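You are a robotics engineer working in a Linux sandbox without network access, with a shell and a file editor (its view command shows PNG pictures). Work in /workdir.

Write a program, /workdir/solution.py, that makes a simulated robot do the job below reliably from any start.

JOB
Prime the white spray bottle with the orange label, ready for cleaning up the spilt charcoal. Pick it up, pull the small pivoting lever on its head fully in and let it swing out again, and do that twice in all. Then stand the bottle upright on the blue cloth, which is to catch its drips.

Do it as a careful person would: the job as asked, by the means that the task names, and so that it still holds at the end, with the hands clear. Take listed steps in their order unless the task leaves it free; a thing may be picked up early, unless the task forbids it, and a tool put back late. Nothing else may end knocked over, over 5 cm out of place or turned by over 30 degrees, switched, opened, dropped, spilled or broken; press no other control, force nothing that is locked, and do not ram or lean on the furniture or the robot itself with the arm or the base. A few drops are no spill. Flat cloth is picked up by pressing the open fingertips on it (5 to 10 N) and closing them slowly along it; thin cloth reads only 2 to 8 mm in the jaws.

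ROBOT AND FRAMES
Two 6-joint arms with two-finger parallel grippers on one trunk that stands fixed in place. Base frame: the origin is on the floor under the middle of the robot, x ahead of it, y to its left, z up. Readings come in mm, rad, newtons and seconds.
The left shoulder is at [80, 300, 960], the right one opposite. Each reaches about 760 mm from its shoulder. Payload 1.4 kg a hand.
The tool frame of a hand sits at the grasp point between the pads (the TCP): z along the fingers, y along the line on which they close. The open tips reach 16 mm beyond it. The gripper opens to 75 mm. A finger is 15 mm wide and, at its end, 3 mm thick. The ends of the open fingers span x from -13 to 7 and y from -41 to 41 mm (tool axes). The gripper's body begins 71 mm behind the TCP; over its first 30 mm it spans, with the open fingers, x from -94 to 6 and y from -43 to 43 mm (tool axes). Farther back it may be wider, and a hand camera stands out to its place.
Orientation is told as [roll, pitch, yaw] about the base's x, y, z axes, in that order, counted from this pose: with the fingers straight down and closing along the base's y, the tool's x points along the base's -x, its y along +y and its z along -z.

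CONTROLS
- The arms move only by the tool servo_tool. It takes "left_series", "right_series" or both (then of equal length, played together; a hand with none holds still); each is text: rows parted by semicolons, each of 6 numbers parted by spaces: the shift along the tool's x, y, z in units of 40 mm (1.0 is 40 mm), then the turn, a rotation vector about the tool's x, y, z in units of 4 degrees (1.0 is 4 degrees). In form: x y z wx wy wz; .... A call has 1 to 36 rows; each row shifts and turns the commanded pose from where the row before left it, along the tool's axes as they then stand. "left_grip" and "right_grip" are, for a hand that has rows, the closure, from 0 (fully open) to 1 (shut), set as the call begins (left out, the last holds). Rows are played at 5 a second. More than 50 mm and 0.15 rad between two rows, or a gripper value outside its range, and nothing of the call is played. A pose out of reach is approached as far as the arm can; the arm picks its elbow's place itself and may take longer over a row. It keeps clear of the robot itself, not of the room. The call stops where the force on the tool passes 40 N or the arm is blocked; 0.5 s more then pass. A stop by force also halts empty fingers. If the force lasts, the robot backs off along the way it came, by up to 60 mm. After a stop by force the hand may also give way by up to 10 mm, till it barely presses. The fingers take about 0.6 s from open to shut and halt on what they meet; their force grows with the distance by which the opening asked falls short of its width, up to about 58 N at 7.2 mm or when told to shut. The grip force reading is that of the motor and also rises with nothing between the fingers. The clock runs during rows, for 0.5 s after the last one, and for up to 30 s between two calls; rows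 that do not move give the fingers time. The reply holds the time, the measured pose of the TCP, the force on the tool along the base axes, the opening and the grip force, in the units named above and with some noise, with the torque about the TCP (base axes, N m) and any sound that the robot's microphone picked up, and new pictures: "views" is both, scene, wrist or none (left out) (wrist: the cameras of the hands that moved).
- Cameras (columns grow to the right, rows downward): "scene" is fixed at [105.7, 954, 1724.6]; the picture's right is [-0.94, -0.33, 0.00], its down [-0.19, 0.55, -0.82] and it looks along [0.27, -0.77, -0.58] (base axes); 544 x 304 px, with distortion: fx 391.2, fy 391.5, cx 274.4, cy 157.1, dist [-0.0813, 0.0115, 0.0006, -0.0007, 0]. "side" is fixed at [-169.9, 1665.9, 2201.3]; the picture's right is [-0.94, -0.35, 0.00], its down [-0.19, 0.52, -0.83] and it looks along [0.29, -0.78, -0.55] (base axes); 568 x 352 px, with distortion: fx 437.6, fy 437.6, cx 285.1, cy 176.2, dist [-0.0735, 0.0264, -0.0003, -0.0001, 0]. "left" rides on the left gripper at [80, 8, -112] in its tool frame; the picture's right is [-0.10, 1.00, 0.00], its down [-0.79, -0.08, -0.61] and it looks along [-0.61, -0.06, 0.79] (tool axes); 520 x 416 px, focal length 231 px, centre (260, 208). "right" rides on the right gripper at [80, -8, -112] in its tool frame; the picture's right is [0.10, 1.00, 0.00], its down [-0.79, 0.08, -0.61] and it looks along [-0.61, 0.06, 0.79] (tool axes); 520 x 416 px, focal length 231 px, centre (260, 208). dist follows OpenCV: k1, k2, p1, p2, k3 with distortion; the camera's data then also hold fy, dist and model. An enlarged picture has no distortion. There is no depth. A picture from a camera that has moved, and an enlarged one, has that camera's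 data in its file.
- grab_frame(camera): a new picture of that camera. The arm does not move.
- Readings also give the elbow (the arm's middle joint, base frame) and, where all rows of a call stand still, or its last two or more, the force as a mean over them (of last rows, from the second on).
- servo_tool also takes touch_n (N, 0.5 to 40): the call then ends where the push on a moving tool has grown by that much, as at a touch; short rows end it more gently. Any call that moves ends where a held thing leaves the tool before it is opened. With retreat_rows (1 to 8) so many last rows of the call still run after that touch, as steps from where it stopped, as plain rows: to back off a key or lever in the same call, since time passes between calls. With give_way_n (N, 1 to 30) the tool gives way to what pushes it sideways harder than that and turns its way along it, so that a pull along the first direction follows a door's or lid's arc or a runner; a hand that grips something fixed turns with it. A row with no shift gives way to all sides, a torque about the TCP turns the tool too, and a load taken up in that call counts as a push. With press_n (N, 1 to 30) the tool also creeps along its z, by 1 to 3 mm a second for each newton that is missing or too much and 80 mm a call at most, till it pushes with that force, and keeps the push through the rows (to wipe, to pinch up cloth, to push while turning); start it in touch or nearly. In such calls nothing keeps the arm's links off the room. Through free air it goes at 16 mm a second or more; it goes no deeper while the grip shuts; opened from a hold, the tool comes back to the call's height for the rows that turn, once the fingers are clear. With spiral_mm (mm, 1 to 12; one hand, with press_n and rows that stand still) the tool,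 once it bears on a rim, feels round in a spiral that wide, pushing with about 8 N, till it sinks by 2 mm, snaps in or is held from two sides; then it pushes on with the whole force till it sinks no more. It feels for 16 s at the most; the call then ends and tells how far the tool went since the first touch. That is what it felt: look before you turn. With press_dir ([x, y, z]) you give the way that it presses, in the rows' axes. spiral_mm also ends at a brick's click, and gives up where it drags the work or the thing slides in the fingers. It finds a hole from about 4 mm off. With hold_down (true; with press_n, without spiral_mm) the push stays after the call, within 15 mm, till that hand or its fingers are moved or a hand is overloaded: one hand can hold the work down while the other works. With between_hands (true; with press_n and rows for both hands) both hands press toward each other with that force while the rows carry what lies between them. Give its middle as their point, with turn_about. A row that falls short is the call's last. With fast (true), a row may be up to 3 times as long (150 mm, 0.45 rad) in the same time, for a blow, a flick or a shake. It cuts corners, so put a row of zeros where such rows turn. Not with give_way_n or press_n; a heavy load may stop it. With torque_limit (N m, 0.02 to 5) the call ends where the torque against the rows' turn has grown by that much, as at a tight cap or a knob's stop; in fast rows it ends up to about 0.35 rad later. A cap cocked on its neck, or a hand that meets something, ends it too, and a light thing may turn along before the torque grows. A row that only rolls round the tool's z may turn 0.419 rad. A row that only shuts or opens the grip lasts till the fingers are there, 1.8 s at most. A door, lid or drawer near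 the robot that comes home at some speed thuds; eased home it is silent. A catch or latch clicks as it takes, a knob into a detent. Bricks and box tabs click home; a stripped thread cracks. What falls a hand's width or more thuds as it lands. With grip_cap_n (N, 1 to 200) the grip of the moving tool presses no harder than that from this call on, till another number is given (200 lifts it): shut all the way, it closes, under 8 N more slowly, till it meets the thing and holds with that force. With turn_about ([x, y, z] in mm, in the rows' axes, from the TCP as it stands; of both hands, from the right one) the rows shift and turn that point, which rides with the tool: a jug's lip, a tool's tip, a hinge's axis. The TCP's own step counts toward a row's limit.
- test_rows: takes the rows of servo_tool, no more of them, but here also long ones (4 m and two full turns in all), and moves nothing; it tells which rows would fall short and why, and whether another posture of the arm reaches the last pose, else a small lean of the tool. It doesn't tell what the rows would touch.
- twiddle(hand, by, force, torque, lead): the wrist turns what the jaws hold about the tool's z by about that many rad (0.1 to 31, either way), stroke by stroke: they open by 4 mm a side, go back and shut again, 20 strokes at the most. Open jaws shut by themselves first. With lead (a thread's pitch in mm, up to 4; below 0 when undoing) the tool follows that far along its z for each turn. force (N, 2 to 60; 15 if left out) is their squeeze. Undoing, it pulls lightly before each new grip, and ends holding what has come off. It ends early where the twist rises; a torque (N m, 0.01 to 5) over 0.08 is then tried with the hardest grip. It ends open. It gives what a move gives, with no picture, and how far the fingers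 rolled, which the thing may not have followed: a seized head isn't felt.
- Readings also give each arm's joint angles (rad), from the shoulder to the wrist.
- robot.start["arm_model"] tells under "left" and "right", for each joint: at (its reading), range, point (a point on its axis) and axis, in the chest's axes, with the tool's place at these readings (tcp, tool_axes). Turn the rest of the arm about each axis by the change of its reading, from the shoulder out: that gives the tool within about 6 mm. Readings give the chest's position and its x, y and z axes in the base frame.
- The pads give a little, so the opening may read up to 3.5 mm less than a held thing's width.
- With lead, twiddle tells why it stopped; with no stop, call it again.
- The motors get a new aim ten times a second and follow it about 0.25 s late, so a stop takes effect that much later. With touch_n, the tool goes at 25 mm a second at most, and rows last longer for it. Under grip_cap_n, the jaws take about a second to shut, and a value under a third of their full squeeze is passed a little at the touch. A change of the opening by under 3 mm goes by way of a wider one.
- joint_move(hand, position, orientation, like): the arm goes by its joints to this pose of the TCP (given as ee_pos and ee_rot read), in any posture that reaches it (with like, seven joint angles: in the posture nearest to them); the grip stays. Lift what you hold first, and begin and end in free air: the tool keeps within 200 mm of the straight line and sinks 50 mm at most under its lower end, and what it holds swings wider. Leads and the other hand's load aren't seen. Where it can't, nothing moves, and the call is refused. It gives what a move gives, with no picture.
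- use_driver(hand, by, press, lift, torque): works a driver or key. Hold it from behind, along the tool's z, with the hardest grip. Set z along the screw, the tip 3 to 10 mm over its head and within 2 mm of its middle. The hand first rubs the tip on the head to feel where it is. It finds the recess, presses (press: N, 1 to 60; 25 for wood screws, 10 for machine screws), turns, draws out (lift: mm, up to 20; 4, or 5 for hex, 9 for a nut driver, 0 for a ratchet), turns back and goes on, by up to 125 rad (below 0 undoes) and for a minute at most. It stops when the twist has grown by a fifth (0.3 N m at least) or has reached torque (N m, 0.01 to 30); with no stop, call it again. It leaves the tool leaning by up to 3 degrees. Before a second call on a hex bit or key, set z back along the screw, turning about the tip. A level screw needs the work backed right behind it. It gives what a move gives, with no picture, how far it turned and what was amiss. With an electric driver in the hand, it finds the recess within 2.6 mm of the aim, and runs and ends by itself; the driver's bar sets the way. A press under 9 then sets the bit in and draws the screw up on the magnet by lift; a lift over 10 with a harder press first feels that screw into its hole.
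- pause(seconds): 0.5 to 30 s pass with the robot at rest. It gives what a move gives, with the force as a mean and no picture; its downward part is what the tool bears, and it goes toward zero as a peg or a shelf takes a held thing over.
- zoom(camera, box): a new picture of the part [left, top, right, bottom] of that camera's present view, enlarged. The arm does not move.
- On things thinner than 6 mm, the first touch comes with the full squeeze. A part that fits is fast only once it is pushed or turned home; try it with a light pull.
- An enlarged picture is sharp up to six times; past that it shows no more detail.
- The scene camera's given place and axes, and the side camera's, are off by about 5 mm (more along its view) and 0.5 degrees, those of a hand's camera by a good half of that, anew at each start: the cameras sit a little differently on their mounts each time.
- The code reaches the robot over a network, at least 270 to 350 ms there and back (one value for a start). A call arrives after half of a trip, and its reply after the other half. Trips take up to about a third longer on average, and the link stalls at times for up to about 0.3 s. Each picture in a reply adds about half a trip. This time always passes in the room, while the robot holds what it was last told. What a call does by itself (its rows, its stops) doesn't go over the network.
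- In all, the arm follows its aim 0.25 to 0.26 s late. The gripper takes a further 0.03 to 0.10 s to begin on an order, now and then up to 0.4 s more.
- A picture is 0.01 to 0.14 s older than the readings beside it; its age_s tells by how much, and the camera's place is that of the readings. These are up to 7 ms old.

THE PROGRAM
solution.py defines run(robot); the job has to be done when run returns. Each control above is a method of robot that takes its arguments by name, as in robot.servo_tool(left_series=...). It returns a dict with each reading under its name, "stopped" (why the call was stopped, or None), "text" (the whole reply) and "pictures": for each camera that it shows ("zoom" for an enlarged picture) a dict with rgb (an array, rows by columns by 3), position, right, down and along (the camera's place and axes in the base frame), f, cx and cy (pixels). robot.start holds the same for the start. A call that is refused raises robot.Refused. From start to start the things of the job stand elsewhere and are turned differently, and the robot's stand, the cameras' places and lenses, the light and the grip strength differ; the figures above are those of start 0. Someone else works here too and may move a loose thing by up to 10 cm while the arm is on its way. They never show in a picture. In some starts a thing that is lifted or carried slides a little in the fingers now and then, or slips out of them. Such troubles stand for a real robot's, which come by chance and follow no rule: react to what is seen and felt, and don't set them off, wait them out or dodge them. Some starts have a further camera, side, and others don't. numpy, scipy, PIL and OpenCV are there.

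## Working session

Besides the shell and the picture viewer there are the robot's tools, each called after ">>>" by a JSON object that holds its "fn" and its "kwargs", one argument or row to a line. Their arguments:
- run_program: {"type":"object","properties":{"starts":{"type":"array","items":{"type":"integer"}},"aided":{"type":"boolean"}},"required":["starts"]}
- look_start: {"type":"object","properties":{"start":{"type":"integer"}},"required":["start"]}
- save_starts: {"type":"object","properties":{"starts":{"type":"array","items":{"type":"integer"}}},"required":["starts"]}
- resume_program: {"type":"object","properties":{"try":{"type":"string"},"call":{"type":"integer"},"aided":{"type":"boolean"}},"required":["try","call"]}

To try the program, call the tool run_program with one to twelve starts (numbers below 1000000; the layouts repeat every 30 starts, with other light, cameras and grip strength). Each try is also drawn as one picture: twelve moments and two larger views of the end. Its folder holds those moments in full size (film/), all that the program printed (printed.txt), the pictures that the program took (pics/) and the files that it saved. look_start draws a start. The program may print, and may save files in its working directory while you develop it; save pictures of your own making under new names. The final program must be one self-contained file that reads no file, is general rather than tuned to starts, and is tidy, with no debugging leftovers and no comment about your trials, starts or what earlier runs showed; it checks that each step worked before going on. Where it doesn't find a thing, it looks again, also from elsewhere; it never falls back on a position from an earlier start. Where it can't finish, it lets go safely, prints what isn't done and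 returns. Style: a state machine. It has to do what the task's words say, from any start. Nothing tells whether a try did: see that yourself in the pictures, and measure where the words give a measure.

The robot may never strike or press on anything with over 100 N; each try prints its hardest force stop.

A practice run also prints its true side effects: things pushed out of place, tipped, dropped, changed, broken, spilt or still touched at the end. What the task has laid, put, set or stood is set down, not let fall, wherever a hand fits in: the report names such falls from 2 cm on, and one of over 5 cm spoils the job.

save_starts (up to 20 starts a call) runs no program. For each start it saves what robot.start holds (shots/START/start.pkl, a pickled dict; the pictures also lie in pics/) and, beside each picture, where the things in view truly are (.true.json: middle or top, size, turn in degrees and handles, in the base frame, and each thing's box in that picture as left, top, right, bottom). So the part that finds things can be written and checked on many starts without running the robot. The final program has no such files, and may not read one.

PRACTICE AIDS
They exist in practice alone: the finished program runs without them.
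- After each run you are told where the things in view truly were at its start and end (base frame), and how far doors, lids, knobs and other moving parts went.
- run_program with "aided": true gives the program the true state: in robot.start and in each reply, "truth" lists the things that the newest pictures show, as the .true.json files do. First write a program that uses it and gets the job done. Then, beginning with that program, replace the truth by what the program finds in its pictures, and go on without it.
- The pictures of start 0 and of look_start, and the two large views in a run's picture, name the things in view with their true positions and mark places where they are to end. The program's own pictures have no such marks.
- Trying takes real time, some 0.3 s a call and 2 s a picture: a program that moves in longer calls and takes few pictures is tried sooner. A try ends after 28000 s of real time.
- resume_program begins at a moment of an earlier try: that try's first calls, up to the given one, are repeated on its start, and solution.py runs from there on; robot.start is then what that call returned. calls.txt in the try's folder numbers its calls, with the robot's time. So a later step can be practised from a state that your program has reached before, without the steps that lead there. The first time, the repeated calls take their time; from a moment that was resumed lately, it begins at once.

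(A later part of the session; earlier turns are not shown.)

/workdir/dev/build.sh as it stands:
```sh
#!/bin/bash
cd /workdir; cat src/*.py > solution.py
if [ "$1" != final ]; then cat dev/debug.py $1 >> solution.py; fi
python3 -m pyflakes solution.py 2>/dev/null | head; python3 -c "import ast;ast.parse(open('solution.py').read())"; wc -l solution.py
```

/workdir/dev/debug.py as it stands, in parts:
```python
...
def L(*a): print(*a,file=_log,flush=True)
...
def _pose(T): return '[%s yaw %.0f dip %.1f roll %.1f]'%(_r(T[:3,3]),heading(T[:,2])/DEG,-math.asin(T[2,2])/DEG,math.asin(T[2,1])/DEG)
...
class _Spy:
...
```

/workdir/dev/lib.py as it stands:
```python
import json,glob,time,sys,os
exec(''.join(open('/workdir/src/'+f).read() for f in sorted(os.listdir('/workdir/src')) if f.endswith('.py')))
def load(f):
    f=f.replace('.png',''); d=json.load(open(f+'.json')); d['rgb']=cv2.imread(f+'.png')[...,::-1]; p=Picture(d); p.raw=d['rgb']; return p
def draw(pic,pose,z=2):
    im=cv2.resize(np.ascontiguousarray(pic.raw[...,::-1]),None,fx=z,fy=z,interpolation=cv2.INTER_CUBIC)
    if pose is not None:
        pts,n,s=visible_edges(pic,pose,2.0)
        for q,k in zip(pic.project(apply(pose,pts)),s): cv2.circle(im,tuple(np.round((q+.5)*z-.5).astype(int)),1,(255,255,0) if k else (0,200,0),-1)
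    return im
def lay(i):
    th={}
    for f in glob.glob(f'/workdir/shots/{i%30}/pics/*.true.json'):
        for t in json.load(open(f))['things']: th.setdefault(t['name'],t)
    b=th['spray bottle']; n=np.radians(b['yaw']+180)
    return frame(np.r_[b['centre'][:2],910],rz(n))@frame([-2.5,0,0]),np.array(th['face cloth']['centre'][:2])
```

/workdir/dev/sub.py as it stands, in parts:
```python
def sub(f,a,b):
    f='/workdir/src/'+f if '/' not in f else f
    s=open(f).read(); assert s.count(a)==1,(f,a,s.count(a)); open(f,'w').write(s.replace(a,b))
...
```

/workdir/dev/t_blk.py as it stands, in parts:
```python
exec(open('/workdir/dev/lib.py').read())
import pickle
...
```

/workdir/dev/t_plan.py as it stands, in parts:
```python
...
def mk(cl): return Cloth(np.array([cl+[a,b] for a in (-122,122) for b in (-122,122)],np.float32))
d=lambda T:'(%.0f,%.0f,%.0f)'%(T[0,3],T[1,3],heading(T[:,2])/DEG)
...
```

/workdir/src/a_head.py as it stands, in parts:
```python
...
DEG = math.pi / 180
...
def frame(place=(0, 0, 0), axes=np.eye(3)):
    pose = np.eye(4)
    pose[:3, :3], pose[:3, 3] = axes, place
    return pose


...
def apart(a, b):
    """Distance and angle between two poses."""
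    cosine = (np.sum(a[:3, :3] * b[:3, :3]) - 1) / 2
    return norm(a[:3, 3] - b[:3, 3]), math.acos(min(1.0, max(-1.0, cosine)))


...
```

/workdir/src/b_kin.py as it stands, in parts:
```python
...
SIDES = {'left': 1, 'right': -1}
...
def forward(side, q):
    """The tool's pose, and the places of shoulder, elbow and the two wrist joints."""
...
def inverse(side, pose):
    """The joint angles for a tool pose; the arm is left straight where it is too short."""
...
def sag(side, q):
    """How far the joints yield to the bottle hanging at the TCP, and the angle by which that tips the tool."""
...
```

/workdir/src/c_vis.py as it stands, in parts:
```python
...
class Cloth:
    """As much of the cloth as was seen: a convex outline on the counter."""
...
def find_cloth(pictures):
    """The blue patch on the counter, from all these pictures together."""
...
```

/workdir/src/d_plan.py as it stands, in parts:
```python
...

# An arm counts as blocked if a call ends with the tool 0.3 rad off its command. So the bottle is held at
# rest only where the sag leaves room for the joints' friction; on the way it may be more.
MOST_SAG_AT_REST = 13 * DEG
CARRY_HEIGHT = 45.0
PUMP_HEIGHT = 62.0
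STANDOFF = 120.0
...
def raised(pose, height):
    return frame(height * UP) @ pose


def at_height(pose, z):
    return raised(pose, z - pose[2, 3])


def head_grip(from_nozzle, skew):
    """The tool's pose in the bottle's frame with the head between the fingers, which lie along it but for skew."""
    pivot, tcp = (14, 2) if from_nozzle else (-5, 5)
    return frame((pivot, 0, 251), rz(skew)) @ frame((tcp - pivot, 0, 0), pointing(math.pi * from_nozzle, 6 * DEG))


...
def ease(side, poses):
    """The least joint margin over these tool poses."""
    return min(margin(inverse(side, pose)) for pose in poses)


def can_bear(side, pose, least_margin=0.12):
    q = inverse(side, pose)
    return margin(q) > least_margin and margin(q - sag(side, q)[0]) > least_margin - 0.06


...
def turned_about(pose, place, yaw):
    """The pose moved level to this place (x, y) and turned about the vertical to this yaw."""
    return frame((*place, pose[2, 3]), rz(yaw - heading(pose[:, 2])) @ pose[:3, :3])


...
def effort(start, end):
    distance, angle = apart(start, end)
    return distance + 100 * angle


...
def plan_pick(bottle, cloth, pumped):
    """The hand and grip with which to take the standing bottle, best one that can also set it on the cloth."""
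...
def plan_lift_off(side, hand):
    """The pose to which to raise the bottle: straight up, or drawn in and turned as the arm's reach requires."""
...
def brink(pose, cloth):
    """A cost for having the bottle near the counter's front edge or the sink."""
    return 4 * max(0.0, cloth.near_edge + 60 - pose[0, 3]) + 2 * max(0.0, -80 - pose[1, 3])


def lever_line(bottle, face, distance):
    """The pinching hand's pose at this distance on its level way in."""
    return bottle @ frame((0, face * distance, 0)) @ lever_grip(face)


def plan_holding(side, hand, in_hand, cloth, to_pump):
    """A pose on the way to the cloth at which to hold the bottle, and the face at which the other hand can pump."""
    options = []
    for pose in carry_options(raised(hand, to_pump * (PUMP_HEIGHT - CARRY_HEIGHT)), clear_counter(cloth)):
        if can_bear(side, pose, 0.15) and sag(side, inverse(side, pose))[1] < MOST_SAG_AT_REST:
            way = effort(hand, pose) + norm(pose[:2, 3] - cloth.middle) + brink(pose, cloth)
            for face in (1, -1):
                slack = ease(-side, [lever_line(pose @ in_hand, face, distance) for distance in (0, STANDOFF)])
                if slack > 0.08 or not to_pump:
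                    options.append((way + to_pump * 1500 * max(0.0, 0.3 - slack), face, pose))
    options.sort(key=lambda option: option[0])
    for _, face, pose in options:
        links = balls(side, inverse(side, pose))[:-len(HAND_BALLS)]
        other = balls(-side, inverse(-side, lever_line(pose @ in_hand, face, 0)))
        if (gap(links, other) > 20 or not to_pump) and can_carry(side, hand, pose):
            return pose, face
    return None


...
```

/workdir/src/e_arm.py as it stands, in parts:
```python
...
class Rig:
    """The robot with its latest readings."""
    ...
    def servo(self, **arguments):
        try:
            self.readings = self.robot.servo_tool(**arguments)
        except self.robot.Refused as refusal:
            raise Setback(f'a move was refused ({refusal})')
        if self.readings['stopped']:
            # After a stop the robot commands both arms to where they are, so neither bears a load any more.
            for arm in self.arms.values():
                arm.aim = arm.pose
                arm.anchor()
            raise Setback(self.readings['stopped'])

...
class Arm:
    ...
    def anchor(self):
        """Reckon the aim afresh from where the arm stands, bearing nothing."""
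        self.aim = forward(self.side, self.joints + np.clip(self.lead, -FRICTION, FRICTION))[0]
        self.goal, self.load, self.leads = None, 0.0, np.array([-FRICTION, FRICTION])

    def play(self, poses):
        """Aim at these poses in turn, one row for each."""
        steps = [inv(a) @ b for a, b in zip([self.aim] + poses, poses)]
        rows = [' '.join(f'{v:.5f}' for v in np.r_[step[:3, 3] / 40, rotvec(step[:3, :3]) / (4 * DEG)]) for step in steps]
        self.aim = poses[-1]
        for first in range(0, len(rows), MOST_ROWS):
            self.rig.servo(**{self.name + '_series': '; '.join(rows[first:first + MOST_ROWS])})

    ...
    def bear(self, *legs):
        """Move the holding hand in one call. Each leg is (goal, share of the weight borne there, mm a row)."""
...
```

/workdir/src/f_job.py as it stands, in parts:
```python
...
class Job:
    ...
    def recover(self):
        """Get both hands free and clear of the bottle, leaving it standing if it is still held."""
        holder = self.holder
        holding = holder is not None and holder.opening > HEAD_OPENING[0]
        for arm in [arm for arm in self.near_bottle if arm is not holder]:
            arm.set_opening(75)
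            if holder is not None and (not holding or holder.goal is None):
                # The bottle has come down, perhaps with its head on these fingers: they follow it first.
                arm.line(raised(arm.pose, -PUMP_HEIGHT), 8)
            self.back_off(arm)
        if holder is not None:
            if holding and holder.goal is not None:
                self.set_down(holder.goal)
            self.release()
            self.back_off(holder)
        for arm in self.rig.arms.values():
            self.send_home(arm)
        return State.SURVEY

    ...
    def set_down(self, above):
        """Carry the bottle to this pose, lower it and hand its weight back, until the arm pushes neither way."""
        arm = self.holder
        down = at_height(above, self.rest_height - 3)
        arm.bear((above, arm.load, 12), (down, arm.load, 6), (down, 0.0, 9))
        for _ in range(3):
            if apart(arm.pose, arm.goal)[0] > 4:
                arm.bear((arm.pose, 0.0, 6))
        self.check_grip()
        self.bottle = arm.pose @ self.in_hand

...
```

```bash
cd /workdir && cat > dev/x_blk2.py <<'EOF'

def run(robot):
    global camera_offset
    camera_offset=lambda *a:np.zeros(3)
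    robot=_Spy(robot); robot.start=dict(robot.start); 
    global Picture
    P0=Picture; Picture=lambda d:None
    robot.start['pictures']={'left':None,'right':None}
    rig=Rig(robot); Picture=P0; a=rig.arms['right']
    a.aim=forward(-1,np.array([ 0.19610823,  0.53143851,  1.11985271,  0.05266966,  1.1881428 ,-0.08610858]))[0]
    a.goal=a.pose
    up=plan_lift_off(-1,a.goal)
    pose=turned_about(raised(up,17),(558,-50),60*DEG)
    poses=[]; a.play=lambda p:poses.extend(p)
    a.bear((a.goal,1.0,10),(up,1.0,7),(pose,1.0,12)); del a.play
    print(len(poses))
    try:
        for part in (poses[:27],poses[27:28],poses[28:]):
            a.play(part); print(_pose(a.pose),'lead %.0f %.1f'%(apart(a.pose,a.aim)[0],apart(a.pose,a.aim)[1]/DEG),(a.lead/DEG).round(1))
    except Setback as e: print(e,_pose(a.pose))
    robot.grab_frame(camera='scene'); robot.grab_frame(camera='right')
EOF
dev/build.sh dev/x_blk2.py
```

```text
1231 solution.py
```

>>> {"fn": "resume_program", "kwargs": {
  "try": "024_start93",
  "call": 17,
  "aided": true
}}

```text
start 93: the program crashed; ended at 36 s after 2 calls; force stops 0; side effects: spray is still touched; picture: runs/025_start93/film.png
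truly, at the start (base frame, mm): spray bottle middle [648.0, -121.0, 1045.0], turned -106.0 degrees; spray bottle trigger middle [658.0, -85.0, 1135.0], turned to -0.0 degrees (shut 0.0, open 20.0); face cloth middle [522.0, 78.0, 913.0], its own corners [[391.0, 199.0, 913.0], [399.0, -44.0, 914.0], [645.0, -37.0, 913.0], [637.0, 205.0, 914.0]], 100% lying open; pill box's Monday lid middle [372.0, 446.0, 784.0], turned to -0.0 degrees (shut 0.0, open 125.0); pill box's Tuesday lid middle [398.0, 445.0, 784.0], turned to -0.0 degrees (shut 0.0, open 125.0); pill box's Wednesday lid middle [424.0, 443.0, 784.0], turned to -0.0 degrees (shut 0.0, open 125.0); pill box's Thursday lid middle [450.0, 441.0, 784.0], turned to -0.0 degrees (shut 0.0, open 125.0); pill box's Friday lid middle [476.0, 439.0, 784.0], turned to -0.0 degrees (shut 0.0, open 125.0); pill box middle [450.0, 442.0, 771.0], turned -4.0 degrees; pill box's Saturday lid middle [502.0, 437.0, 784.0], turned to -0.0 degrees (shut 0.0, open 125.0); pill box's Sunday lid middle [528.0, 436.0, 784.0], turned to -0.0 degrees (shut 0.0, open 125.0); kitchen scale tare button middle [400.0, 581.0, 779.0], slid to -0.0 (shut 0.0, open 2.0)
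truly, at the end (base frame, mm): spray bottle middle [560.0, -47.0, 1091.0], turned -120.0 degrees; spray bottle trigger middle [581.0, -13.0, 1180.0], turned to -0.0 degrees (shut 0.0, open 20.0); face cloth middle [522.0, 78.0, 913.0], its own corners [[391.0, 199.0, 913.0], [399.0, -44.0, 914.0], [645.0, -37.0, 913.0], [637.0, 205.0, 914.0]], 100% lying open; pill box's Monday lid middle [372.0, 446.0, 784.0], turned to -0.0 degrees (shut 0.0, open 125.0); pill box's Tuesday lid middle [398.0, 445.0, 784.0], turned to -0.0 degrees (shut 0.0, open 125.0); pill box's Wednesday lid middle [424.0, 443.0, 784.0], turned to -0.0 degrees (shut 0.0, open 125.0); pill box's Thursday lid middle [450.0, 441.0, 784.0], turned to -0.0 degrees (shut 0.0, open 125.0); pill box's Friday lid middle [476.0, 439.0, 784.0], turned to -0.0 degrees (shut 0.0, open 125.0); tumbler middle [810.0, 49.0, 956.0], turned -90.0 degrees; pill box middle [450.0, 442.0, 771.0], turned -4.0 degrees; pill box's Saturday lid middle [502.0, 437.0, 784.0], turned to -0.0 degrees (shut 0.0, open 125.0); pill box's Sunday lid middle [528.0, 436.0, 784.0], turned to -0.0 degrees (shut 0.0, open 125.0); sponge middle [830.0, -210.0, 926.0]; kitchen scale tare button middle [400.0, 581.0, 779.0], slid to -0.0 (shut 0.0, open 2.0); top sink unit drawer middle [576.0, 2.0, 779.0], slid to 0.0 (shut 0.0, open 475.0)
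truly, parts that move: spray bottle trigger turns from 0 (shut) to 20 (open) degrees: -0 at the start, -0 to -0 on the way, -0 at the end; pill box's Monday lid turns from 0 (shut) to 125 (open) degrees: -0 at the start, -0 to -0 on the way, -0 at the end; pill box's Tuesday lid turns from 0 (shut) to 125 (open) degrees: -0 at the start, -0 to -0 on the way, -0 at the end; pill box's Wednesday lid turns from 0 (shut) to 125 (open) degrees: -0 at the start, -0 to -0 on the way, -0 at the end; pill box's Thursday lid turns from 0 (shut) to 125 (open) degrees: -0 at the start, -0 to -0 on the way, -0 at the end; pill box's Friday lid turns from 0 (shut) to 125 (open) degrees: -0 at the start, -0 to -0 on the way, -0 at the end; pill box's Saturday lid turns from 0 (shut) to 125 (open) degrees: -0 at the start, -0 to -0 on the way, -0 at the end; pill box's Sunday lid turns from 0 (shut) to 125 (open) degrees: -0 at the start, -0 to -0 on the way, -0 at the end
28
[570 -54 1212 yaw 57 dip 7.5 roll -1.9] lead 82 14.3 [-0.2 -3.9 -2.1 -8.4 -1.8  0.2]
[564 -49 1213 yaw 59 dip 7.3 roll -2.0] lead 82 14.0 [-0.2 -4.  -2.1 -8.  -1.6  0.3]
Traceback (most recent call last):
  File "solution.py", line 1229, in run
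    a.play(part); print(_pose(a.pose),'lead %.0f %.1f'%(apart(a.pose,a.aim)[0],apart(a.pose,a.aim)[1]/DEG),(a.lead/DEG).round(1))
    ~~~~~~^^^^^^
  File "solution.py", line 1207, in _pl
    q0=a.joints; a0=a.aim; _play(a,poses); _fr.append((a.name,a.load,q0,a.joints,inverse(a.side,a0),inverse(a.side,a.aim),len(poses))); _pk.dump(_fr,open('friction.pkl','wb'))
                           ~~~~~^^^^^^^^^
  File "solution.py", line 810, in play
    self.aim = poses[-1]
               ~~~~~^^^^
IndexError: list index out of range
```

```bash
cd /workdir && python3 - <<'EOF'
exec(open('/workdir/dev/lib.py').read())
cloth=find_cloth([load('/workdir/runs/024_start93/pics/006_scene.png')])
pts=cloth.outline.reshape(-1,2).round(2).tolist()
s=open('dev/x_blk2.py').read()
s=s.replace("    pose=turned_about(raised(up,17),(558,-50),60*DEG)\n","    pose,face=plan_holding(-1,up,inv(head_grip(False,0)),Cloth(np.float32(%r)),True); print(_pose(pose),sag(-1,inverse(-1,pose))[1]/DEG)\n"%pts)
s=s.replace("(poses[:27],poses[27:28],poses[28:])","(poses,)")
open('dev/x_blk2.py','w').write(s)
EOF
dev/build.sh dev/x_blk2.py
```

```text
1231 solution.py
```

>>> {"fn": "resume_program", "kwargs": {
  "try": "024_start93",
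  "call": 17,
  "aided": true
}}

```text
start 93: the program ran to its end; ended at 36 s after 3 calls; force stops 0; side effects: spray is still touched; picture: runs/026_start93/film.png
truly, at the start (base frame, mm): spray bottle middle [648.0, -121.0, 1045.0], turned -106.0 degrees; spray bottle trigger middle [658.0, -85.0, 1135.0], turned to -0.0 degrees (shut 0.0, open 20.0); face cloth middle [522.0, 78.0, 913.0], its own corners [[391.0, 199.0, 913.0], [399.0, -44.0, 914.0], [645.0, -37.0, 913.0], [637.0, 205.0, 914.0]], 100% lying open; pill box's Monday lid middle [372.0, 446.0, 784.0], turned to -0.0 degrees (shut 0.0, open 125.0); pill box's Tuesday lid middle [398.0, 445.0, 784.0], turned to -0.0 degrees (shut 0.0, open 125.0); pill box's Wednesday lid middle [424.0, 443.0, 784.0], turned to -0.0 degrees (shut 0.0, open 125.0); pill box's Thursday lid middle [450.0, 441.0, 784.0], turned to -0.0 degrees (shut 0.0, open 125.0); pill box's Friday lid middle [476.0, 439.0, 784.0], turned to -0.0 degrees (shut 0.0, open 125.0); pill box middle [450.0, 442.0, 771.0], turned -4.0 degrees; pill box's Saturday lid middle [502.0, 437.0, 784.0], turned to -0.0 degrees (shut 0.0, open 125.0); pill box's Sunday lid middle [528.0, 436.0, 784.0], turned to -0.0 degrees (shut 0.0, open 125.0); kitchen scale tare button middle [400.0, 581.0, 779.0], slid to -0.0 (shut 0.0, open 2.0)
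truly, at the end (base frame, mm): spray bottle middle [558.0, -26.0, 1091.0], turned -120.0 degrees; spray bottle trigger middle [579.0, 7.0, 1180.0], turned to -0.0 degrees (shut 0.0, open 20.0); face cloth middle [522.0, 78.0, 913.0], its own corners [[391.0, 199.0, 913.0], [399.0, -44.0, 914.0], [645.0, -37.0, 913.0], [637.0, 205.0, 914.0]], 100% lying open; pill box's Monday lid middle [372.0, 446.0, 784.0], turned to -0.0 degrees (shut 0.0, open 125.0); pill box's Tuesday lid middle [398.0, 445.0, 784.0], turned to -0.0 degrees (shut 0.0, open 125.0); pill box's Wednesday lid middle [424.0, 443.0, 784.0], turned to -0.0 degrees (shut 0.0, open 125.0); pill box's Thursday lid middle [450.0, 441.0, 784.0], turned to -0.0 degrees (shut 0.0, open 125.0); tumbler middle [810.0, 49.0, 956.0], turned -90.0 degrees; pill box's Friday lid middle [476.0, 439.0, 784.0], turned to -0.0 degrees (shut 0.0, open 125.0); pill box middle [450.0, 442.0, 771.0], turned -4.0 degrees; pill box's Saturday lid middle [502.0, 437.0, 784.0], turned to -0.0 degrees (shut 0.0, open 125.0); pill box's Sunday lid middle [528.0, 436.0, 784.0], turned to -0.0 degrees (shut 0.0, open 125.0); sponge middle [830.0, -210.0, 926.0]; top sink unit drawer middle [576.0, 2.0, 779.0], slid to 0.0 (shut 0.0, open 475.0)
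truly, parts that move: spray bottle trigger turns from 0 (shut) to 20 (open) degrees: -0 at the start, -0 to -0 on the way, -0 at the end; pill box's Monday lid turns from 0 (shut) to 125 (open) degrees: -0 at the start, -0 to -0 on the way, -0 at the end; pill box's Tuesday lid turns from 0 (shut) to 125 (open) degrees: -0 at the start, -0 to -0 on the way, -0 at the end; pill box's Wednesday lid turns from 0 (shut) to 125 (open) degrees: -0 at the start, -0 to -0 on the way, -0 at the end; pill box's Thursday lid turns from 0 (shut) to 125 (open) degrees: -0 at the start, -0 to -0 on the way, -0 at the end; pill box's Friday lid turns from 0 (shut) to 125 (open) degrees: -0 at the start, -0 to -0 on the way, -0 at the end; pill box's Saturday lid turns from 0 (shut) to 125 (open) degrees: -0 at the start, -0 to -0 on the way, -0 at the end; pill box's Sunday lid turns from 0 (shut) to 125 (open) degrees: -0 at the start, -0 to -0 on the way, -0 at the end
[558 -30 1225 yaw 60 dip 6.2 roll -2.6] 12.998421008219127
29
[562 -28 1213 yaw 59 dip 7.4 roll -2.0] lead 83 14.3 [-0.3 -3.6 -2.6 -8.1 -1.7  0.1]
```

```bash
cd /workdir && grep -l "BLOCK" runs/*/printed.txt; grep -h "BLOCK\| ok load" runs/*/printed.txt; cat runs/024_start93/calls.txt | sed -n 15,20p; cat runs/026_start93/calls.txt; ls runs/024_start93/film
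```

```text
runs/014_start47/printed.txt
single BLOCK row 1 of 1 load -1.50 lead 114 21.7 [  0.1  -3.9  -3.2 -14.6  -0.4  -0.2] moved 1.4 0.4
double BLOCK row 2 of 2 load -1.30 lead 99 18.8 [  0.   -3.2  -3.  -12.5  -0.4  -0.3] moved 1.1 0.4
triple BLOCK row 3 of 3 load -1.29 lead 98 18.5 [ -0.   -3.2  -3.  -12.2  -0.2  -0.1] moved 0.4 0.2
slow BLOCK row 36 of 36 load -1.50 lead 114 21.6 [ -0.1  -3.6  -3.6 -14.5  -0.5  -0. ] moved 1.2 0.2
slow2 BLOCK row 36 of 36 load -1.20 lead 92 17.3 [  0.1  -3.   -2.7 -11.6  -0.    0. ] moved 0.7 0.1
quick BLOCK row 10 of 10 load -1.50 lead 114 21.5 [ -0.1  -3.6  -3.7 -14.2  -0.3  -0.1] moved 1.1 0.2
zeros BLOCK row 1 of 1 load -1.20 lead 92 17.2 [ -0.1  -3.   -2.8 -11.4  -0.1  -0. ] moved 0.9 0.1
z BLOCK row 36 of 36 load -1.70 lead 131 22.6 [  0.   -4.6  -4.2 -14.3   0.1   3.4] moved 4.1 22.6
arm BLOCK row 36 of 36 load -1.50 lead 115 20.1 [ -0.   -4.2  -3.6 -12.5   0.3   1.2] moved 1.0 5.9
15 24.9 s servo_tool
16 25.4 s grab_frame
17 28.1 s servo_tool
18 35.7 s servo_tool
19 37.9 s servo_tool
20 40.7 s servo_tool
1 1.7 s servo_tool
2 4.9 s servo_tool
3 6.3 s servo_tool
4 10.0 s servo_tool
5 10.4 s grab_frame
6 11.4 s zoom
7 14.9 s servo_tool
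8 15.3 s grab_frame
9 18.4 s servo_tool
10 18.8 s grab_frame
11 20.7 s servo_tool
12 21.1 s grab_frame
13 22.8 s servo_tool
14 23.2 s grab_frame
15 24.9 s servo_tool
16 25.4 s grab_frame
17 28.1 s servo_tool
18 35.1 s servo_tool
19 35.5 s grab_frame
20 36.0 s grab_frame
00_0s.png
01_10s.png
02_25s.png
03_36s.png
04_44s.png
05_57s.png
06_71s.png
07_82s.png
08_96s.png
09_100s.png
10_113s.png
11_117s.png
```

```bash
cd /workdir && cat dev/t_plan.py; cat dev/t_plan2.py | head -60
```

```text
exec(open('/workdir/dev/lib.py').read())
def mk(cl): return Cloth(np.array([cl+[a,b] for a in (-122,122) for b in (-122,122)],np.float32))
d=lambda T:'(%.0f,%.0f,%.0f)'%(T[0,3],T[1,3],heading(T[:,2])/DEG)
def sim(B,cl,verbose=True):
    cloth=mk(cl); pumped=False; o=[]
    for rnd in range(3):
        pk=plan_pick(B,cloth,pumped)
        if not pk: return o+['NOPICK'],False
        name,fn,skew=pk; s=SIDES[name]; H=B@head_grip(fn,skew); ih=inv(head_grip(fn,0))
        obs=np.vstack([np.c_[apply(B,BOTTLE_BALLS[:,:3]),BOTTLE_BALLS[:,3]],balls(-s,inverse(-s,home(-s))),MAST_BALLS])
        r=plan_route(s,inverse(s,home(s)),inverse(s,backed(H,STANDOFF)),obs)
        L=plan_lift_off(s,H)
        o+=[name[0],int(fn),round(skew/DEG),'rt%s'%(len(r) if r else 'NONE'),'drag%.0f/%.0f'%(norm((L-H)[:2,3]),apart(L,H)[1]/DEG) if L is not None else 'NOLIFT']
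        if L is None or r is None: return o,False
        H=L
        if True:
            pp=plan_holding(s,H,ih,cloth,not pumped)
            if not pp: return o+['NOPUMP'],False
            H,face=pp; b=H@ih
            obs=np.vstack([np.c_[apply(b,BOTTLE_BALLS[:,:3]),BOTTLE_BALLS[:,3]],balls(s,inverse(s,H)),MAST_BALLS])
            r=plan_route(-s,inverse(-s,home(-s)),inverse(-s,lever_line(b,face,STANDOFF)),obs)
            o+=['pump',d(H),'%.2f'%ease(-s,[lever_line(b,face,k) for k in (0,STANDOFF)]),'rt%s'%(len(r) if r else 'NONE')]
            if r is None and not pumped: return o,False
            pumped=True
        H=at_height(H,L[2,3]); P=plan_placing(s,H,ih,cloth)
        if P is not None: return o+['place',d(P),'off%.0f'%norm(P[:2,3]-cl),'m%.2f'%margin(inverse(s,P))],True
        P=plan_handover(s,H,ih,cloth)
        if P is None: return o+['NOHAND'],False
        o+=['hand',d(P)]; B=raised(P,-CARRY_HEIGHT)@ih
    return o+['LOOP'],False
if __name__=='__main__':
  for i in range(30):
    B,cl=lay(i); t=time.time(); o,ok=sim(B,cl); print(i,cl.astype(int),*o,'%.1fs'%(time.time()-t))
exec(open('/workdir/dev/t_plan.py').read().split("if __name__")[0])
from multiprocessing import Pool
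def one(k):
    rng=np.random.default_rng(k); B,cl=lay(k); mode=sys.argv[1]
    while True:
        a=rng.uniform(0,6.28); r=rng.uniform(30,100); dv=r*np.array([np.cos(a),np.sin(a)])
        if mode=='cloth':
            c2=cl+dv; B2=B
            if dv[0]>-65 and np.abs(c2-B[:2,3]).max()>150: break
        else:
            c2=cl; B2=frame(np.r_[B[:2,3]+dv,910],rz(rng.uniform(-1,1)*float(sys.argv[2])*DEG)@B[:3,:3])
            if B2[0,3]>cl[0]-187+45 and (B2[1,3]-cl[1]>-390 or B2[0,3]<cl[0]-100): break
    o,ok=sim(B2,c2); return k,B2[:2,3].round(),round(heading(B2[:,0])/DEG),c2.round(),o,ok
if __name__=='__main__':
    R=Pool(2).map(one,range(90))
    print(sum(r[-1] for r in R),'of',len(R))
    for r in R:
        if not r[-1]: print(*r[:4],*r[4])
```

```bash
cd /workdir && cat > dev/t_sag.py <<'EOF'
exec(open('/workdir/dev/t_plan.py').read().split("if __name__")[0])
from multiprocessing import Pool
def one(i):
    global MOST_SAG_AT_REST
    B,cl=lay(i); cloth=mk(cl)
    name,fn,skew=plan_pick(B,cloth,False); s=SIDES[name]; H=B@head_grip(fn,skew); ih=inv(head_grip(fn,0)); L=plan_lift_off(s,H)
    o=[]
    for m in (13,12.5,12,11.5,11):
        MOST_SAG_AT_REST=m*DEG
        pp=plan_holding(s,L,ih,cloth,True)
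        if not pp: o.append('   none                      '); continue
        P,face=pp; q=inverse(s,P); b,a=sag(s,q)
        o.append('%-15s %2.0f e%.2f in%4.0f'%(d(P),apart(P,forward(s,q-b)[0])[0],ease(-s,[lever_line(P@ih,face,k) for k in (0,STANDOFF)]),P[0,3]-cloth.near_edge))
    return i,name[0],cl.astype(int),' | '.join(o)
for r in Pool(2).map(one,range(30)): print(*r)
EOF
python3 dev/t_sag.py
```

```text
0 r [572  78] (575,-22,60)    73 e0.48 in 125 | (575,-62,60)    67 e0.48 in 125 | (575,-62,70)    58 e0.44 in 125 | (575,-62,70)    58 e0.44 in 125 | (575,-82,70)    56 e0.44 in 125
1 r [522 178] (545,-22,60)    71 e0.49 in 145 | (545,18,70)     67 e0.47 in 145 | (545,-22,70)    62 e0.44 in 145 | (545,-42,70)    59 e0.42 in 145 | (525,-2,80)     55 e0.32 in 125
2 r [672 128] (595,-72,60)    67 e0.49 in  45 | (595,-72,60)    67 e0.49 in  45 | (595,-112,60)   62 e0.50 in  45 | (575,-72,70)    57 e0.44 in  25 | (575,-72,70)    57 e0.44 in  25
3 r [522  78] (545,-22,60)    71 e0.49 in 145 | (545,18,70)     67 e0.47 in 145 | (545,-22,70)    62 e0.44 in 145 | (545,-42,70)    59 e0.42 in 145 | (525,-2,80)     55 e0.32 in 125
4 r [622 178] (605,-82,60)    67 e0.50 in 105 | (605,-82,60)    67 e0.50 in 105 | (565,-22,70)    63 e0.44 in  65 | (565,-42,70)    60 e0.44 in  65 | (565,-82,70)    55 e0.43 in  65
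5 r [672 128] (595,-72,60)    67 e0.49 in  45 | (595,-72,60)    67 e0.49 in  45 | (595,-112,60)   62 e0.50 in  45 | (575,-72,70)    57 e0.44 in  25 | (575,-72,70)    57 e0.44 in  25
6 l [522 128] (505,108,-50)   66 e0.48 in 105 | (505,128,-50)   63 e0.48 in 105 | (505,88,-60)    59 e0.45 in 105 | (525,128,-60)   55 e0.45 in 125 | (505,88,-70)    50 e0.36 in 105
7 r [572 128] (595,-32,60)    72 e0.48 in 145 | (595,-72,60)    67 e0.49 in 145 | (555,-12,70)    64 e0.45 in 105 | (575,-72,70)    57 e0.44 in 125 | (575,-72,70)    57 e0.44 in 125
8 r [572 178] (515,-22,60)    70 e0.49 in  65 | (515,18,70)     66 e0.45 in  65 | (515,-22,70)    60 e0.40 in  65 | (515,38,80)     60 e0.32 in  65 | (535,-22,80)    52 e0.29 in  85
9 r [522 128] (545,-32,60)    70 e0.48 in 145 | (545,28,70)     69 e0.48 in 145 | (545,-12,70)    63 e0.45 in 145 | (545,-52,70)    58 e0.42 in 145 | (525,8,80)      56 e0.33 in 125
10 r [572 128] (575,-32,60)    71 e0.48 in 125 | (575,-72,60)    66 e0.48 in 125 | (575,-72,70)    57 e0.43 in 125 | (575,-72,70)    57 e0.43 in 125 | (575,-72,70)    57 e0.43 in 125
11 r [572  78] (555,-22,60)    72 e0.48 in 105 | (555,-62,60)    66 e0.47 in 105 | (555,-22,70)    62 e0.42 in 105 | (555,-42,70)    60 e0.41 in 105 | (555,-82,70)    54 e0.41 in 105
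12 l [572 178] (555,118,-50)   68 e0.49 in 105 | (575,158,-50)   64 e0.52 in 125 | (575,178,-50)   62 e0.54 in 125 | (575,158,-60)   55 e0.51 in 125 | (575,158,-60)   55 e0.51 in 125
13 l [572  78] (555,38,-60)    69 e0.47 in 105 | (555,58,-60)    67 e0.47 in 105 | (555,38,-70)    60 e0.42 in 105 | (555,58,-70)    57 e0.41 in 105 | (575,78,-70)    56 e0.43 in 125
14 r [522 128] (545,-32,60)    70 e0.47 in 145 | (545,28,70)     69 e0.46 in 145 | (545,-12,70)    63 e0.42 in 145 | (545,-52,70)    58 e0.40 in 145 | (545,-72,70)    55 e0.40 in 145
15 r [572  78] (575,-22,60)    73 e0.48 in 125 | (555,-62,60)    66 e0.47 in 105 | (555,-62,70)    57 e0.41 in 105 | (555,-62,70)    57 e0.41 in 105 | (555,-82,70)    54 e0.41 in 105
16 l [572 128] (575,108,-50)   71 e0.50 in 125 | (575,108,-60)   61 e0.48 in 125 | (575,108,-60)   61 e0.48 in 125 | (575,128,-60)   59 e0.49 in 125 | (575,108,-70)   52 e0.44 in 125
17 r [572 128] (555,-32,60)    70 e0.47 in 105 | (535,-72,60)    63 e0.46 in  85 | (555,-12,70)    64 e0.43 in 105 | (535,-52,70)    57 e0.39 in  85 | (535,-72,70)    54 e0.39 in  85
18 l [522 178] (525,178,-40)   66 e0.50 in 125 | (525,158,-50)   60 e0.49 in 125 | (525,178,-50)   57 e0.50 in 125 | (525,158,-60)   51 e0.46 in 125 | (525,158,-60)   51 e0.46 in 125
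19 r [572 178] (575,-22,60)    73 e0.48 in 125 | (575,-62,60)    67 e0.47 in 125 | (575,-62,70)    58 e0.43 in 125 | (575,-62,70)    58 e0.43 in 125 | (575,-82,70)    56 e0.43 in 125
20 r [622 178] (565,-22,60)    72 e0.48 in  65 | (565,-62,60)    67 e0.47 in  65 | (565,-22,70)    63 e0.43 in  65 | (565,-42,70)    60 e0.42 in  65 | (565,-82,70)    55 e0.42 in  65
21 r [522 128] (545,-32,60)    70 e0.48 in 145 | (545,28,70)     69 e0.48 in 145 | (545,-12,70)    63 e0.45 in 145 | (545,-52,70)    58 e0.42 in 145 | (525,8,80)      56 e0.33 in 125
22 l [572 178] (515,-42,-80)   60 e0.33 in  65 | (515,-42,-80)   60 e0.33 in  65 | (515,-42,-80)   60 e0.33 in  65 | (515,-42,-80)   60 e0.33 in  65 | (555,138,-70)   48 e0.43 in 105
23 l [572 128] (515,-12,-80)   56 e0.33 in  65 | (515,-12,-80)   56 e0.33 in  65 | (515,-12,-80)   56 e0.33 in  65 | (515,-12,-80)   56 e0.33 in  65 | (515,-12,-80)   56 e0.33 in  65
24 r [522 178] (545,38,70)     70 e0.49 in 145 | (545,18,70)     67 e0.47 in 145 | (545,-22,70)    62 e0.44 in 145 | (545,-42,70)    59 e0.42 in 145 | (525,-2,80)     55 e0.32 in 125
25 r [572  78] (595,-42,60)    71 e0.48 in 145 | (595,-62,60)    69 e0.49 in 145 | (575,-62,70)    58 e0.44 in 125 | (575,-62,70)    58 e0.44 in 125 | (575,-82,70)    56 e0.44 in 125
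26 r [522 128] (505,-32,60)    68 e0.50 in 105 | (505,-72,60)    62 e0.46 in 105 | (505,-32,70)    58 e0.41 in 105 | (505,-52,70)    55 e0.39 in 105 | (505,-72,70)    52 e0.37 in 105
27 r [572  78] (555,-22,60)    72 e0.48 in 105 | (555,-62,60)    66 e0.47 in 105 | (555,-22,70)    62 e0.42 in 105 | (555,-42,70)    60 e0.41 in 105 | (535,-82,70)    53 e0.38 in  85
28 l [572 178] (535,38,-80)    50 e0.30 in  85 | (535,38,-80)    50 e0.30 in  85 | (535,38,-80)    50 e0.30 in  85 | (535,38,-80)    50 e0.30 in  85 | (535,38,-80)    50 e0.30 in  85
29 r [572 128] (595,-32,60)    72 e0.48 in 145 | (595,-72,60)    67 e0.49 in 145 | (555,-12,70)    64 e0.45 in 105 | (575,-72,70)    57 e0.44 in 125 | (575,-72,70)    57 e0.44 in 125
```

```bash
cd /workdir && python3 - <<'EOF'
import sys; sys.path.insert(0,'dev')
from sub import sub
sub('d_plan.py',"""# An arm counts as blocked if a call ends with the tool 0.3 rad off its command. So the bottle is held at
# rest only where the sag leaves room for the joints' friction; on the way it may be more.
MOST_SAG_AT_REST = 13 * DEG
""","""# An arm counts as blocked if a call ends with the tool far off its command. So the bottle is held at
# rest only where the arm sags little; on the way it may be more.
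EASY_SAG, MOST_SAG = 11.5 * DEG, 13 * DEG
""")
sub('d_plan.py',"""        if can_bear(side, pose, 0.15) and sag(side, inverse(side, pose))[1] < MOST_SAG_AT_REST:
            way = effort(hand, pose) + norm(pose[:2, 3] - cloth.middle) + brink(pose, cloth)
""","""        if can_bear(side, pose, 0.15) and (droop := sag(side, inverse(side, pose))[1]) < MOST_SAG:
            way = (effort(hand, pose) + norm(pose[:2, 3] - cloth.middle) + brink(pose, cloth)
                   + 10000 * max(0.0, droop - EASY_SAG))
""")
sub('e_arm.py',"""            # After a stop the robot commands both arms to where they are, so neither bears a load any more.
            for arm in self.arms.values():
                arm.aim = arm.pose
                arm.anchor()
""","""            for arm in self.arms.values():
                arm.note_stop()
""")
sub('e_arm.py',"""    def play(self, poses):""","""    def note_stop(self):
        \"\"\"A stop sets the aim to where the tool stands. A hand with the bottle in it then sinks and tips from there.\"\"\"
        goal, self.aim = self.goal, self.pose
        self.anchor()
        if goal is not None:
            bend, angle = sag(self.side, self.joints)
            tipped = math.acos(min(1.0, goal[2, :3] @ self.pose[2, :3]))
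            self.aim = self.goal = forward(self.side, self.joints - min(1.0, tipped / angle) * bend)[0]

    def play(self, poses):""")
sub('f_job.py',"if holder is not None and (not holding or holder.goal is None):","if holder is not None and not (holding and holder.load):")
sub('f_job.py',"            if holding and holder.goal is not None:\n","            if holding:\n")
sub('f_job.py',"""        down = at_height(above, self.rest_height - 3)
        arm.bear((above, arm.load, 12), (down, arm.load, 6), (down, 0.0, 9))
""","""        down = at_height(above, self.rest_height - 3)
        load = float(above[2, 3] > self.rest_height + 5)
        arm.bear((above, load, 12), (down, load, 6), (down, 0.0, 9))
""")
EOF
cat > dev/x_stop.py <<'EOF'

_stops=[0,0]
def _provoke(j,arm):
    L('  PROVOKE')
    for k in range(4):
        d=0.08*(-1)**k
        j.rig.servo(**{arm.name+'_series':'; '.join(['0 0 %f 0 0 0'%-d]*3),'touch_n':0.5})
        arm.aim=arm.aim@frame((0,0,-120*d))
    L('  no stop')
_lift=Job.lift
def _l(j):
    out=_lift(j)
    if not _stops[0]: _stops[0]=1; _provoke(j,j.holder)
    return out
Job.lift=_l
_si=Job.steer_in
def _s2(j,arm,target):
    _si(j,arm,target)
    if j.holder is not None and not _stops[1]: _stops[1]=1; _provoke(j,arm)
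Job.steer_in=_s2
EOF
dev/build.sh dev/x_stop.py; python3 dev/t_plan.py | cut -c1-170
```

```text
1239 solution.py
0 [572  78] r 0 0 rt2 drag0/0 pump (575,-62,70) 0.44 rt2 place (572,78,50) off0 m0.25 0.3s
1 [522 178] r 0 0 rt2 drag10/0 pump (545,-42,70) 0.42 rt2 place (510,166,50) off17 m0.18 0.3s
2 [672 128] r 0 0 rt2 drag0/0 pump (575,-72,70) 0.44 rt2 hand (575,-52,-20) l 0 0 rt2 drag0/0 pump (615,128,-60) -1.30 rt2 place (672,128,-30) off0 m0.25 0.7s
3 [522  78] r 0 -20 rt2 drag20/0 pump (545,-42,70) 0.42 rt2 place (522,78,70) off0 m0.40 0.4s
4 [622 178] r 0 0 rt2 drag0/0 pump (565,-42,70) 0.44 rt2 hand (565,-42,-10) l 0 0 rt2 drag0/0 pump (585,58,20) -1.06 rtNONE place (622,178,20) off0 m0.55 1.8s
5 [672 128] r 0 0 rt2 drag0/0 pump (575,-72,70) 0.44 rt2 hand (575,-52,-20) l 0 0 rt2 drag0/0 pump (615,128,-60) -1.30 rt2 place (672,128,-30) off0 m0.25 0.7s
6 [522 128] l 0 0 rt2 drag20/0 pump (525,128,-60) 0.45 rt2 place (522,128,-60) off0 m0.58 0.4s
7 [572 128] r 0 0 rt2 drag0/0 pump (575,-72,70) 0.44 rt2 place (560,116,40) off17 m0.15 0.3s
8 [572 178] r 1 0 rt2 drag0/0 pump (515,38,80) 0.32 rt2 place (536,142,50) off51 m0.13 0.3s
9 [522 128] r 0 0 rt2 drag0/0 pump (545,-52,70) 0.42 rt2 place (522,128,60) off0 m0.29 0.4s
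10 [572 128] r 1 0 rt2 drag0/0 pump (575,-72,70) 0.43 rt2 place (560,116,40) off17 m0.15 0.3s
11 [572  78] r 1 0 rt2 drag0/0 pump (555,-42,70) 0.41 rt2 place (572,78,50) off0 m0.25 0.4s
12 [572 178] l 0 0 rt2 drag30/0 pump (575,158,-60) 0.51 rt2 place (572,178,-60) off0 m0.46 0.4s
13 [572  78] l 1 0 rt2 drag10/0 pump (555,38,-70) 0.42 rt2 place (572,78,-70) off0 m0.38 0.3s
14 [522 128] r 1 0 rt2 drag0/0 pump (545,-52,70) 0.40 rt2 place (522,128,60) off0 m0.29 0.4s
15 [572  78] r 1 0 rt2 drag0/0 pump (555,-62,70) 0.41 rt2 place (572,78,50) off0 m0.25 0.3s
16 [572 128] l 1 0 rt2 drag0/0 pump (575,128,-60) 0.49 rt2 place (572,128,-60) off0 m0.57 0.3s
17 [572 128] r 1 0 rt2 drag0/0 pump (535,-52,70) 0.39 rt2 place (560,116,40) off17 m0.15 0.3s
18 [522 178] l 0 0 rt2 drag0/0 pump (525,158,-60) 0.46 rt2 place (522,178,-60) off0 m0.46 0.4s
19 [572 178] r 1 5 rt2 drag0/0 pump (575,-62,70) 0.43 rt2 place (536,142,50) off51 m0.13 0.3s
20 [622 178] r 1 0 rt2 drag0/0 pump (565,-42,70) 0.42 rt2 hand (565,-42,-10) l 1 0 rt2 drag0/0 pump (585,58,20) -0.58 rt3 place (622,178,20) off0 m0.55 1.3s
21 [522 128] r 0 -5 rt2 drag30/0 pump (545,-52,70) 0.42 rt2 place (522,128,60) off0 m0.29 0.4s
22 [572 178] l 1 0 rt2 drag20/0 pump (515,-42,-80) 0.33 rt2 place (572,178,-60) off0 m0.46 0.4s
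23 [572 128] l 0 5 rt2 drag20/0 pump (515,-12,-80) 0.33 rt2 place (572,128,-70) off0 m0.37 0.3s
24 [522 178] r 0 0 rt2 drag0/0 pump (545,-42,70) 0.42 rt2 place (510,166,50) off17 m0.18 0.3s
25 [572  78] r 0 0 rt2 drag0/0 pump (575,-62,70) 0.44 rt2 place (572,78,50) off0 m0.25 0.3s
26 [522 128] r 0 0 rt2 drag0/0 pump (505,-52,70) 0.39 rt2 place (522,128,60) off0 m0.29 0.4s
27 [572  78] r 1 -40 rt2 drag0/0 pump (555,-42,70) 0.41 rt2 place (572,78,50) off0 m0.25 0.3s
28 [572 178] l 0 0 rt2 drag0/0 pump (535,38,-80) 0.30 rt2 place (572,178,-60) off0 m0.46 0.4s
29 [572 128] r 0 0 rt2 drag0/0 pump (575,-72,70) 0.44 rt2 place (560,116,40) off17 m0.15 0.3s
```

>>> {"fn": "run_program", "kwargs": {
  "starts": [77],
  "aided": true
}}

```text
start 77: the program ran to its end; ended at 198 s after 113 calls; force stops 0; side effects: none; picture: runs/027_start77/film.png
truly, at the start (base frame, mm): spray bottle middle [524.0, -162.0, 1045.0], turned 22.0 degrees; spray bottle trigger middle [490.0, -176.0, 1135.0], turned to -0.0 degrees (shut 0.0, open 20.0); face cloth middle [572.0, 128.0, 913.0], its own corners [[441.0, 249.0, 913.0], [449.0, 6.0, 914.0], [695.0, 13.0, 913.0], [687.0, 255.0, 914.0]], 100% lying open; pill box's Monday lid middle [422.0, 496.0, 784.0], turned to -0.0 degrees (shut 0.0, open 125.0); pill box's Tuesday lid middle [448.0, 495.0, 784.0], turned to -0.0 degrees (shut 0.0, open 125.0); pill box's Wednesday lid middle [474.0, 493.0, 784.0], turned to -0.0 degrees (shut 0.0, open 125.0); pill box's Thursday lid middle [500.0, 491.0, 784.0], turned to -0.0 degrees (shut 0.0, open 125.0); pill box middle [500.0, 492.0, 771.0], turned -4.0 degrees; pill box's Friday lid middle [526.0, 489.0, 784.0], turned to -0.0 degrees (shut 0.0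, open 125.0); pill box's Saturday lid middle [552.0, 487.0, 784.0], turned to -0.0 degrees (shut 0.0, open 125.0); pill box's Sunday lid middle [578.0, 486.0, 784.0], turned to -0.0 degrees (shut 0.0, open 125.0); top sink unit drawer middle [626.0, 52.0, 779.0], slid to 0.0 (shut 0.0, open 475.0)
truly, at the end (base frame, mm): spray bottle middle [564.0, 113.0, 1048.0], turned 39.0 degrees; spray bottle trigger middle [534.0, 91.0, 1138.0], turned to -0.0 degrees (shut 0.0, open 20.0); face cloth middle [572.0, 129.0, 913.0], its own corners [[441.0, 249.0, 913.0], [450.0, 7.0, 914.0], [695.0, 13.0, 913.0], [687.0, 255.0, 914.0]], 100% lying open; pill box's Tuesday lid middle [448.0, 495.0, 784.0], turned to -0.0 degrees (shut 0.0, open 125.0); pill box's Wednesday lid middle [474.0, 493.0, 784.0], turned to -0.0 degrees (shut 0.0, open 125.0); pill box's Thursday lid middle [500.0, 491.0, 784.0], turned to -0.0 degrees (shut 0.0, open 125.0); pill box's Friday lid middle [526.0, 489.0, 784.0], turned to -0.0 degrees (shut 0.0, open 125.0); pill box middle [500.0, 492.0, 771.0], turned -4.0 degrees
truly, parts that move: spray bottle trigger turns from 0 (shut) to 20 (open) degrees: -0 at the start, -0 to 20 on the way, -0 at the end; pill box's Monday lid turns from 0 (shut) to 125 (open) degrees: -0 at the start, -0 to -0 on the way, -0 at the end; pill box's Tuesday lid turns from 0 (shut) to 125 (open) degrees: -0 at the start, -0 to -0 on the way, -0 at the end; pill box's Wednesday lid turns from 0 (shut) to 125 (open) degrees: -0 at the start, -0 to -0 on the way, -0 at the end; pill box's Thursday lid turns from 0 (shut) to 125 (open) degrees: -0 at the start, -0 to -0 on the way, -0 at the end; pill box's Friday lid turns from 0 (shut) to 125 (open) degrees: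 -0 at the start, -0 to -0 on the way, -0 at the end; pill box's Saturday lid turns from 0 (shut) to 125 (open) degrees: -0 at the start, -0 to -0 on the way, -0 at the end; pill box's Sunday lid turns from 0 (shut) to 125 (open) degrees: -0 at the start, -0 to -0 on the way, -0 at the end
LIFT: stopped in row 2 (right hand): the force on the tool changed by as much as was asked; the commanded pose now lies on the row's line, as far along as the tool got
PUMP: stopped in row 2 (left hand): the force on the tool changed by as much as was asked; the commanded pose now lies on the row's line, as far along as the tool got
Done: the bottle is primed and stands on the cloth.
```

```bash
cd /workdir && python3 dev/summ2.py 027; grep -A22 PROVOKE runs/027_start77/log.txt | cut -c1-200
```

```text
027_start77 re su pi li REC MOVED[21, 8, -9] su pi li pu <row 2 (left hand): the force on the tool changed by as much > REC MOVED[-5, -2, -10] MOVED[16, 8, -30] su pi li pu de su
     sup [0.56 0.58] turn 4 lead 11.6 F 23 trig ['20.0@59', '20.0@59'] grips 23.7(2 1 253) 23.6(1 -1 251) 24.2(1 -1 252) 51.2(17 -2 204) 50.6(17 -2 204)
  PROVOKE
  #21 39s r 3 rows  [545 -55 1186 yaw 69 dip 10.2 roll 7.5] open 74.9 23.7 F 1 1 -4 57.8 stopped in row 2 (right hand): the force on the tool changed by as much as was asked; the commanded pose now li
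    TRUE [525.0, -58.0, 1054.0] 67.0 -0.0
RECOVER bottle [542 -47 973 yaw -111 tilt -0.1 -1.2] cloth 572 127
  #22 45s r 23 rows  [542 -53 1176 yaw 69 dip 3.4 roll -1.7] open 74.9 23.7 F -1 -0 1 57.9  
    TRUE [546.0, -50.0, 1045.0] 68.0 -0.0
     err 4 1 9 2.1 lead 10 2.1 model 0.0 margin 0.56
  #23 46s r 3 rows  [543 -53 1176 yaw 69 dip 3.4 roll -1.5] open 74.9 23.7 F -5 -1 -3 57.7  
    TRUE [547.0, -50.0, 1045.0] 67.0 -0.0
     err 1 -1 0 0.3 lead 1 0.3 model 0.0 margin 0.56
  #24 48s r 4 rows 0.0 [544 -54 1177 yaw 69 dip 3.4 roll -1.9] open 74.9 74.6 F -1 -0 -0 0.2  
    TRUE [548.0, -48.0, 1045.0] 67.0 -0.0
  #25 51s r 9 rows  [504 -166 1174 yaw 68 dip 3.3 roll -1.9] open 74.9 74.6 F 4 1 1 0.1  
  #26 54s r 11 rows  [319 -309 1155 yaw 0 dip 8.6 roll -0.1] open 74.9 74.6 F 1 0 3 0.1  
SURVEY bottle [551 -45 915 yaw -111 tilt -1.6 -1.7] cloth 572 127
  #28 search 1 0.93 [537 -49 905 yaw -113 tilt 1.0 0.3]
  #28 search 1 0.98 [554 -42 911 yaw -112 tilt -0.3 -0.1]
  #29 search 1 0.97 [553 -40 914 yaw -112 tilt -0.3 -0.1]
  afar True [553 -40 914 yaw -112 tilt -0.3 -0.1] room -88
PICK bottle [553 -40 914 yaw -112 tilt -0.3 -0.1] cloth 572 127
  #30 61s r 11 rows  [480 -208 1176 yaw 67 dip 6.0 roll 0.6] open 74.9 74.6 F -4 2 -2 0.1  
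  #31 sight 0.87 moved -8 -2 3 / 2.0
     tcp in bottle [177 1 262 yaw 178 dip 6.9 roll 2.0] bottle [550 -41 917 yaw -111 tilt -1.7 -0.3]
--
  PROVOKE
  #55 94s l 3 rows  [516 -65 1181 yaw -20 dip -24.0 roll -1.7] open 74.9 23.5 F -1 -0 -0 0.0 stopped in row 2 (left hand): the force on the tool changed by as much as was asked; the commanded pose now
    TRUE [538.0, -59.0, 1085.0] 66.0 -0.0
  SETBACK stopped in row 2 (left hand): the force on the tool changed by as much as was asked; the commanded pose now lies on the row's line, as far along as the tool got
RECOVER bottle [534 -63 990 yaw -111 tilt -2.5 4.3] cloth 572 127
  #56 95s l 4 rows 0.0 [516 -65 1181 yaw -20 dip -24.0 roll -1.7] open 74.9 23.5 F -1 1 -1 0.0  
  #57 98s l 9 rows  [516 -65 1134 yaw -19 dip -26.9 roll -3.0] open 74.9 23.5 F -4 3 2 0.1  
    TRUE [533.0, -61.0, 1075.0] 66.0 -0.0
  #58 101s l 9 rows  [404 -26 1124 yaw -20 dip -26.6 roll -1.8] open 74.9 23.5 F 2 -3 -1 0.0  
  #59 106s r 23 rows  [545 -56 1167 yaw 69 dip 4.9 roll -1.8] open 74.9 23.5 F 1 -0 2 58.6  
    TRUE [549.0, -53.0, 1045.0] 67.0 -0.0
     err 3 1 3 1.2 lead 4 1.2 model 0.0 margin 0.56
  #60 108s r 2 rows  [545 -56 1167 yaw 69 dip 4.8 roll -1.9] open 74.9 23.5 F -3 -0 -1 58.2  
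     err 0 0 -0 0.1 lead 0 0.1 model 0.0 margin 0.55
  #61 110s r 4 rows 0.0 [543 -55 1167 yaw 70 dip 4.7 roll -1.9] open 74.9 74.8 F -1 0 2 0.1  
    TRUE [552.0, -52.0, 1045.0] 67.0 -0.0
  #62 112s r 9 rows  [504 -166 1162 yaw 70 dip 4.8 roll -1.7] open 74.9 74.8 F 5 -0 2 0.0  
  #63 117s l 16 rows  [318 311 1149 yaw 0 dip 9.1 roll -0.1] open 74.9 74.8 F 1 -2 1 0.0  
  #64 120s r 11 rows  [321 -311 1156 yaw 1 dip 9.3 roll -0.4] open 74.9 74.8 F 0 -0 2 0.0  
SURVEY bottle [554 -55 915 yaw -111 tilt -1.9 -0.3] cloth 572 127
  #66 search 1 0.84 [542 -52 907 yaw -112 tilt 0.8 0.3]
  #66 search 1 0.98 [558 -46 912 yaw -112 tilt -0.4 -0.2]
  #67 search 1 0.97 [557 -45 913 yaw -113 tilt -0.3 -0.0]
```

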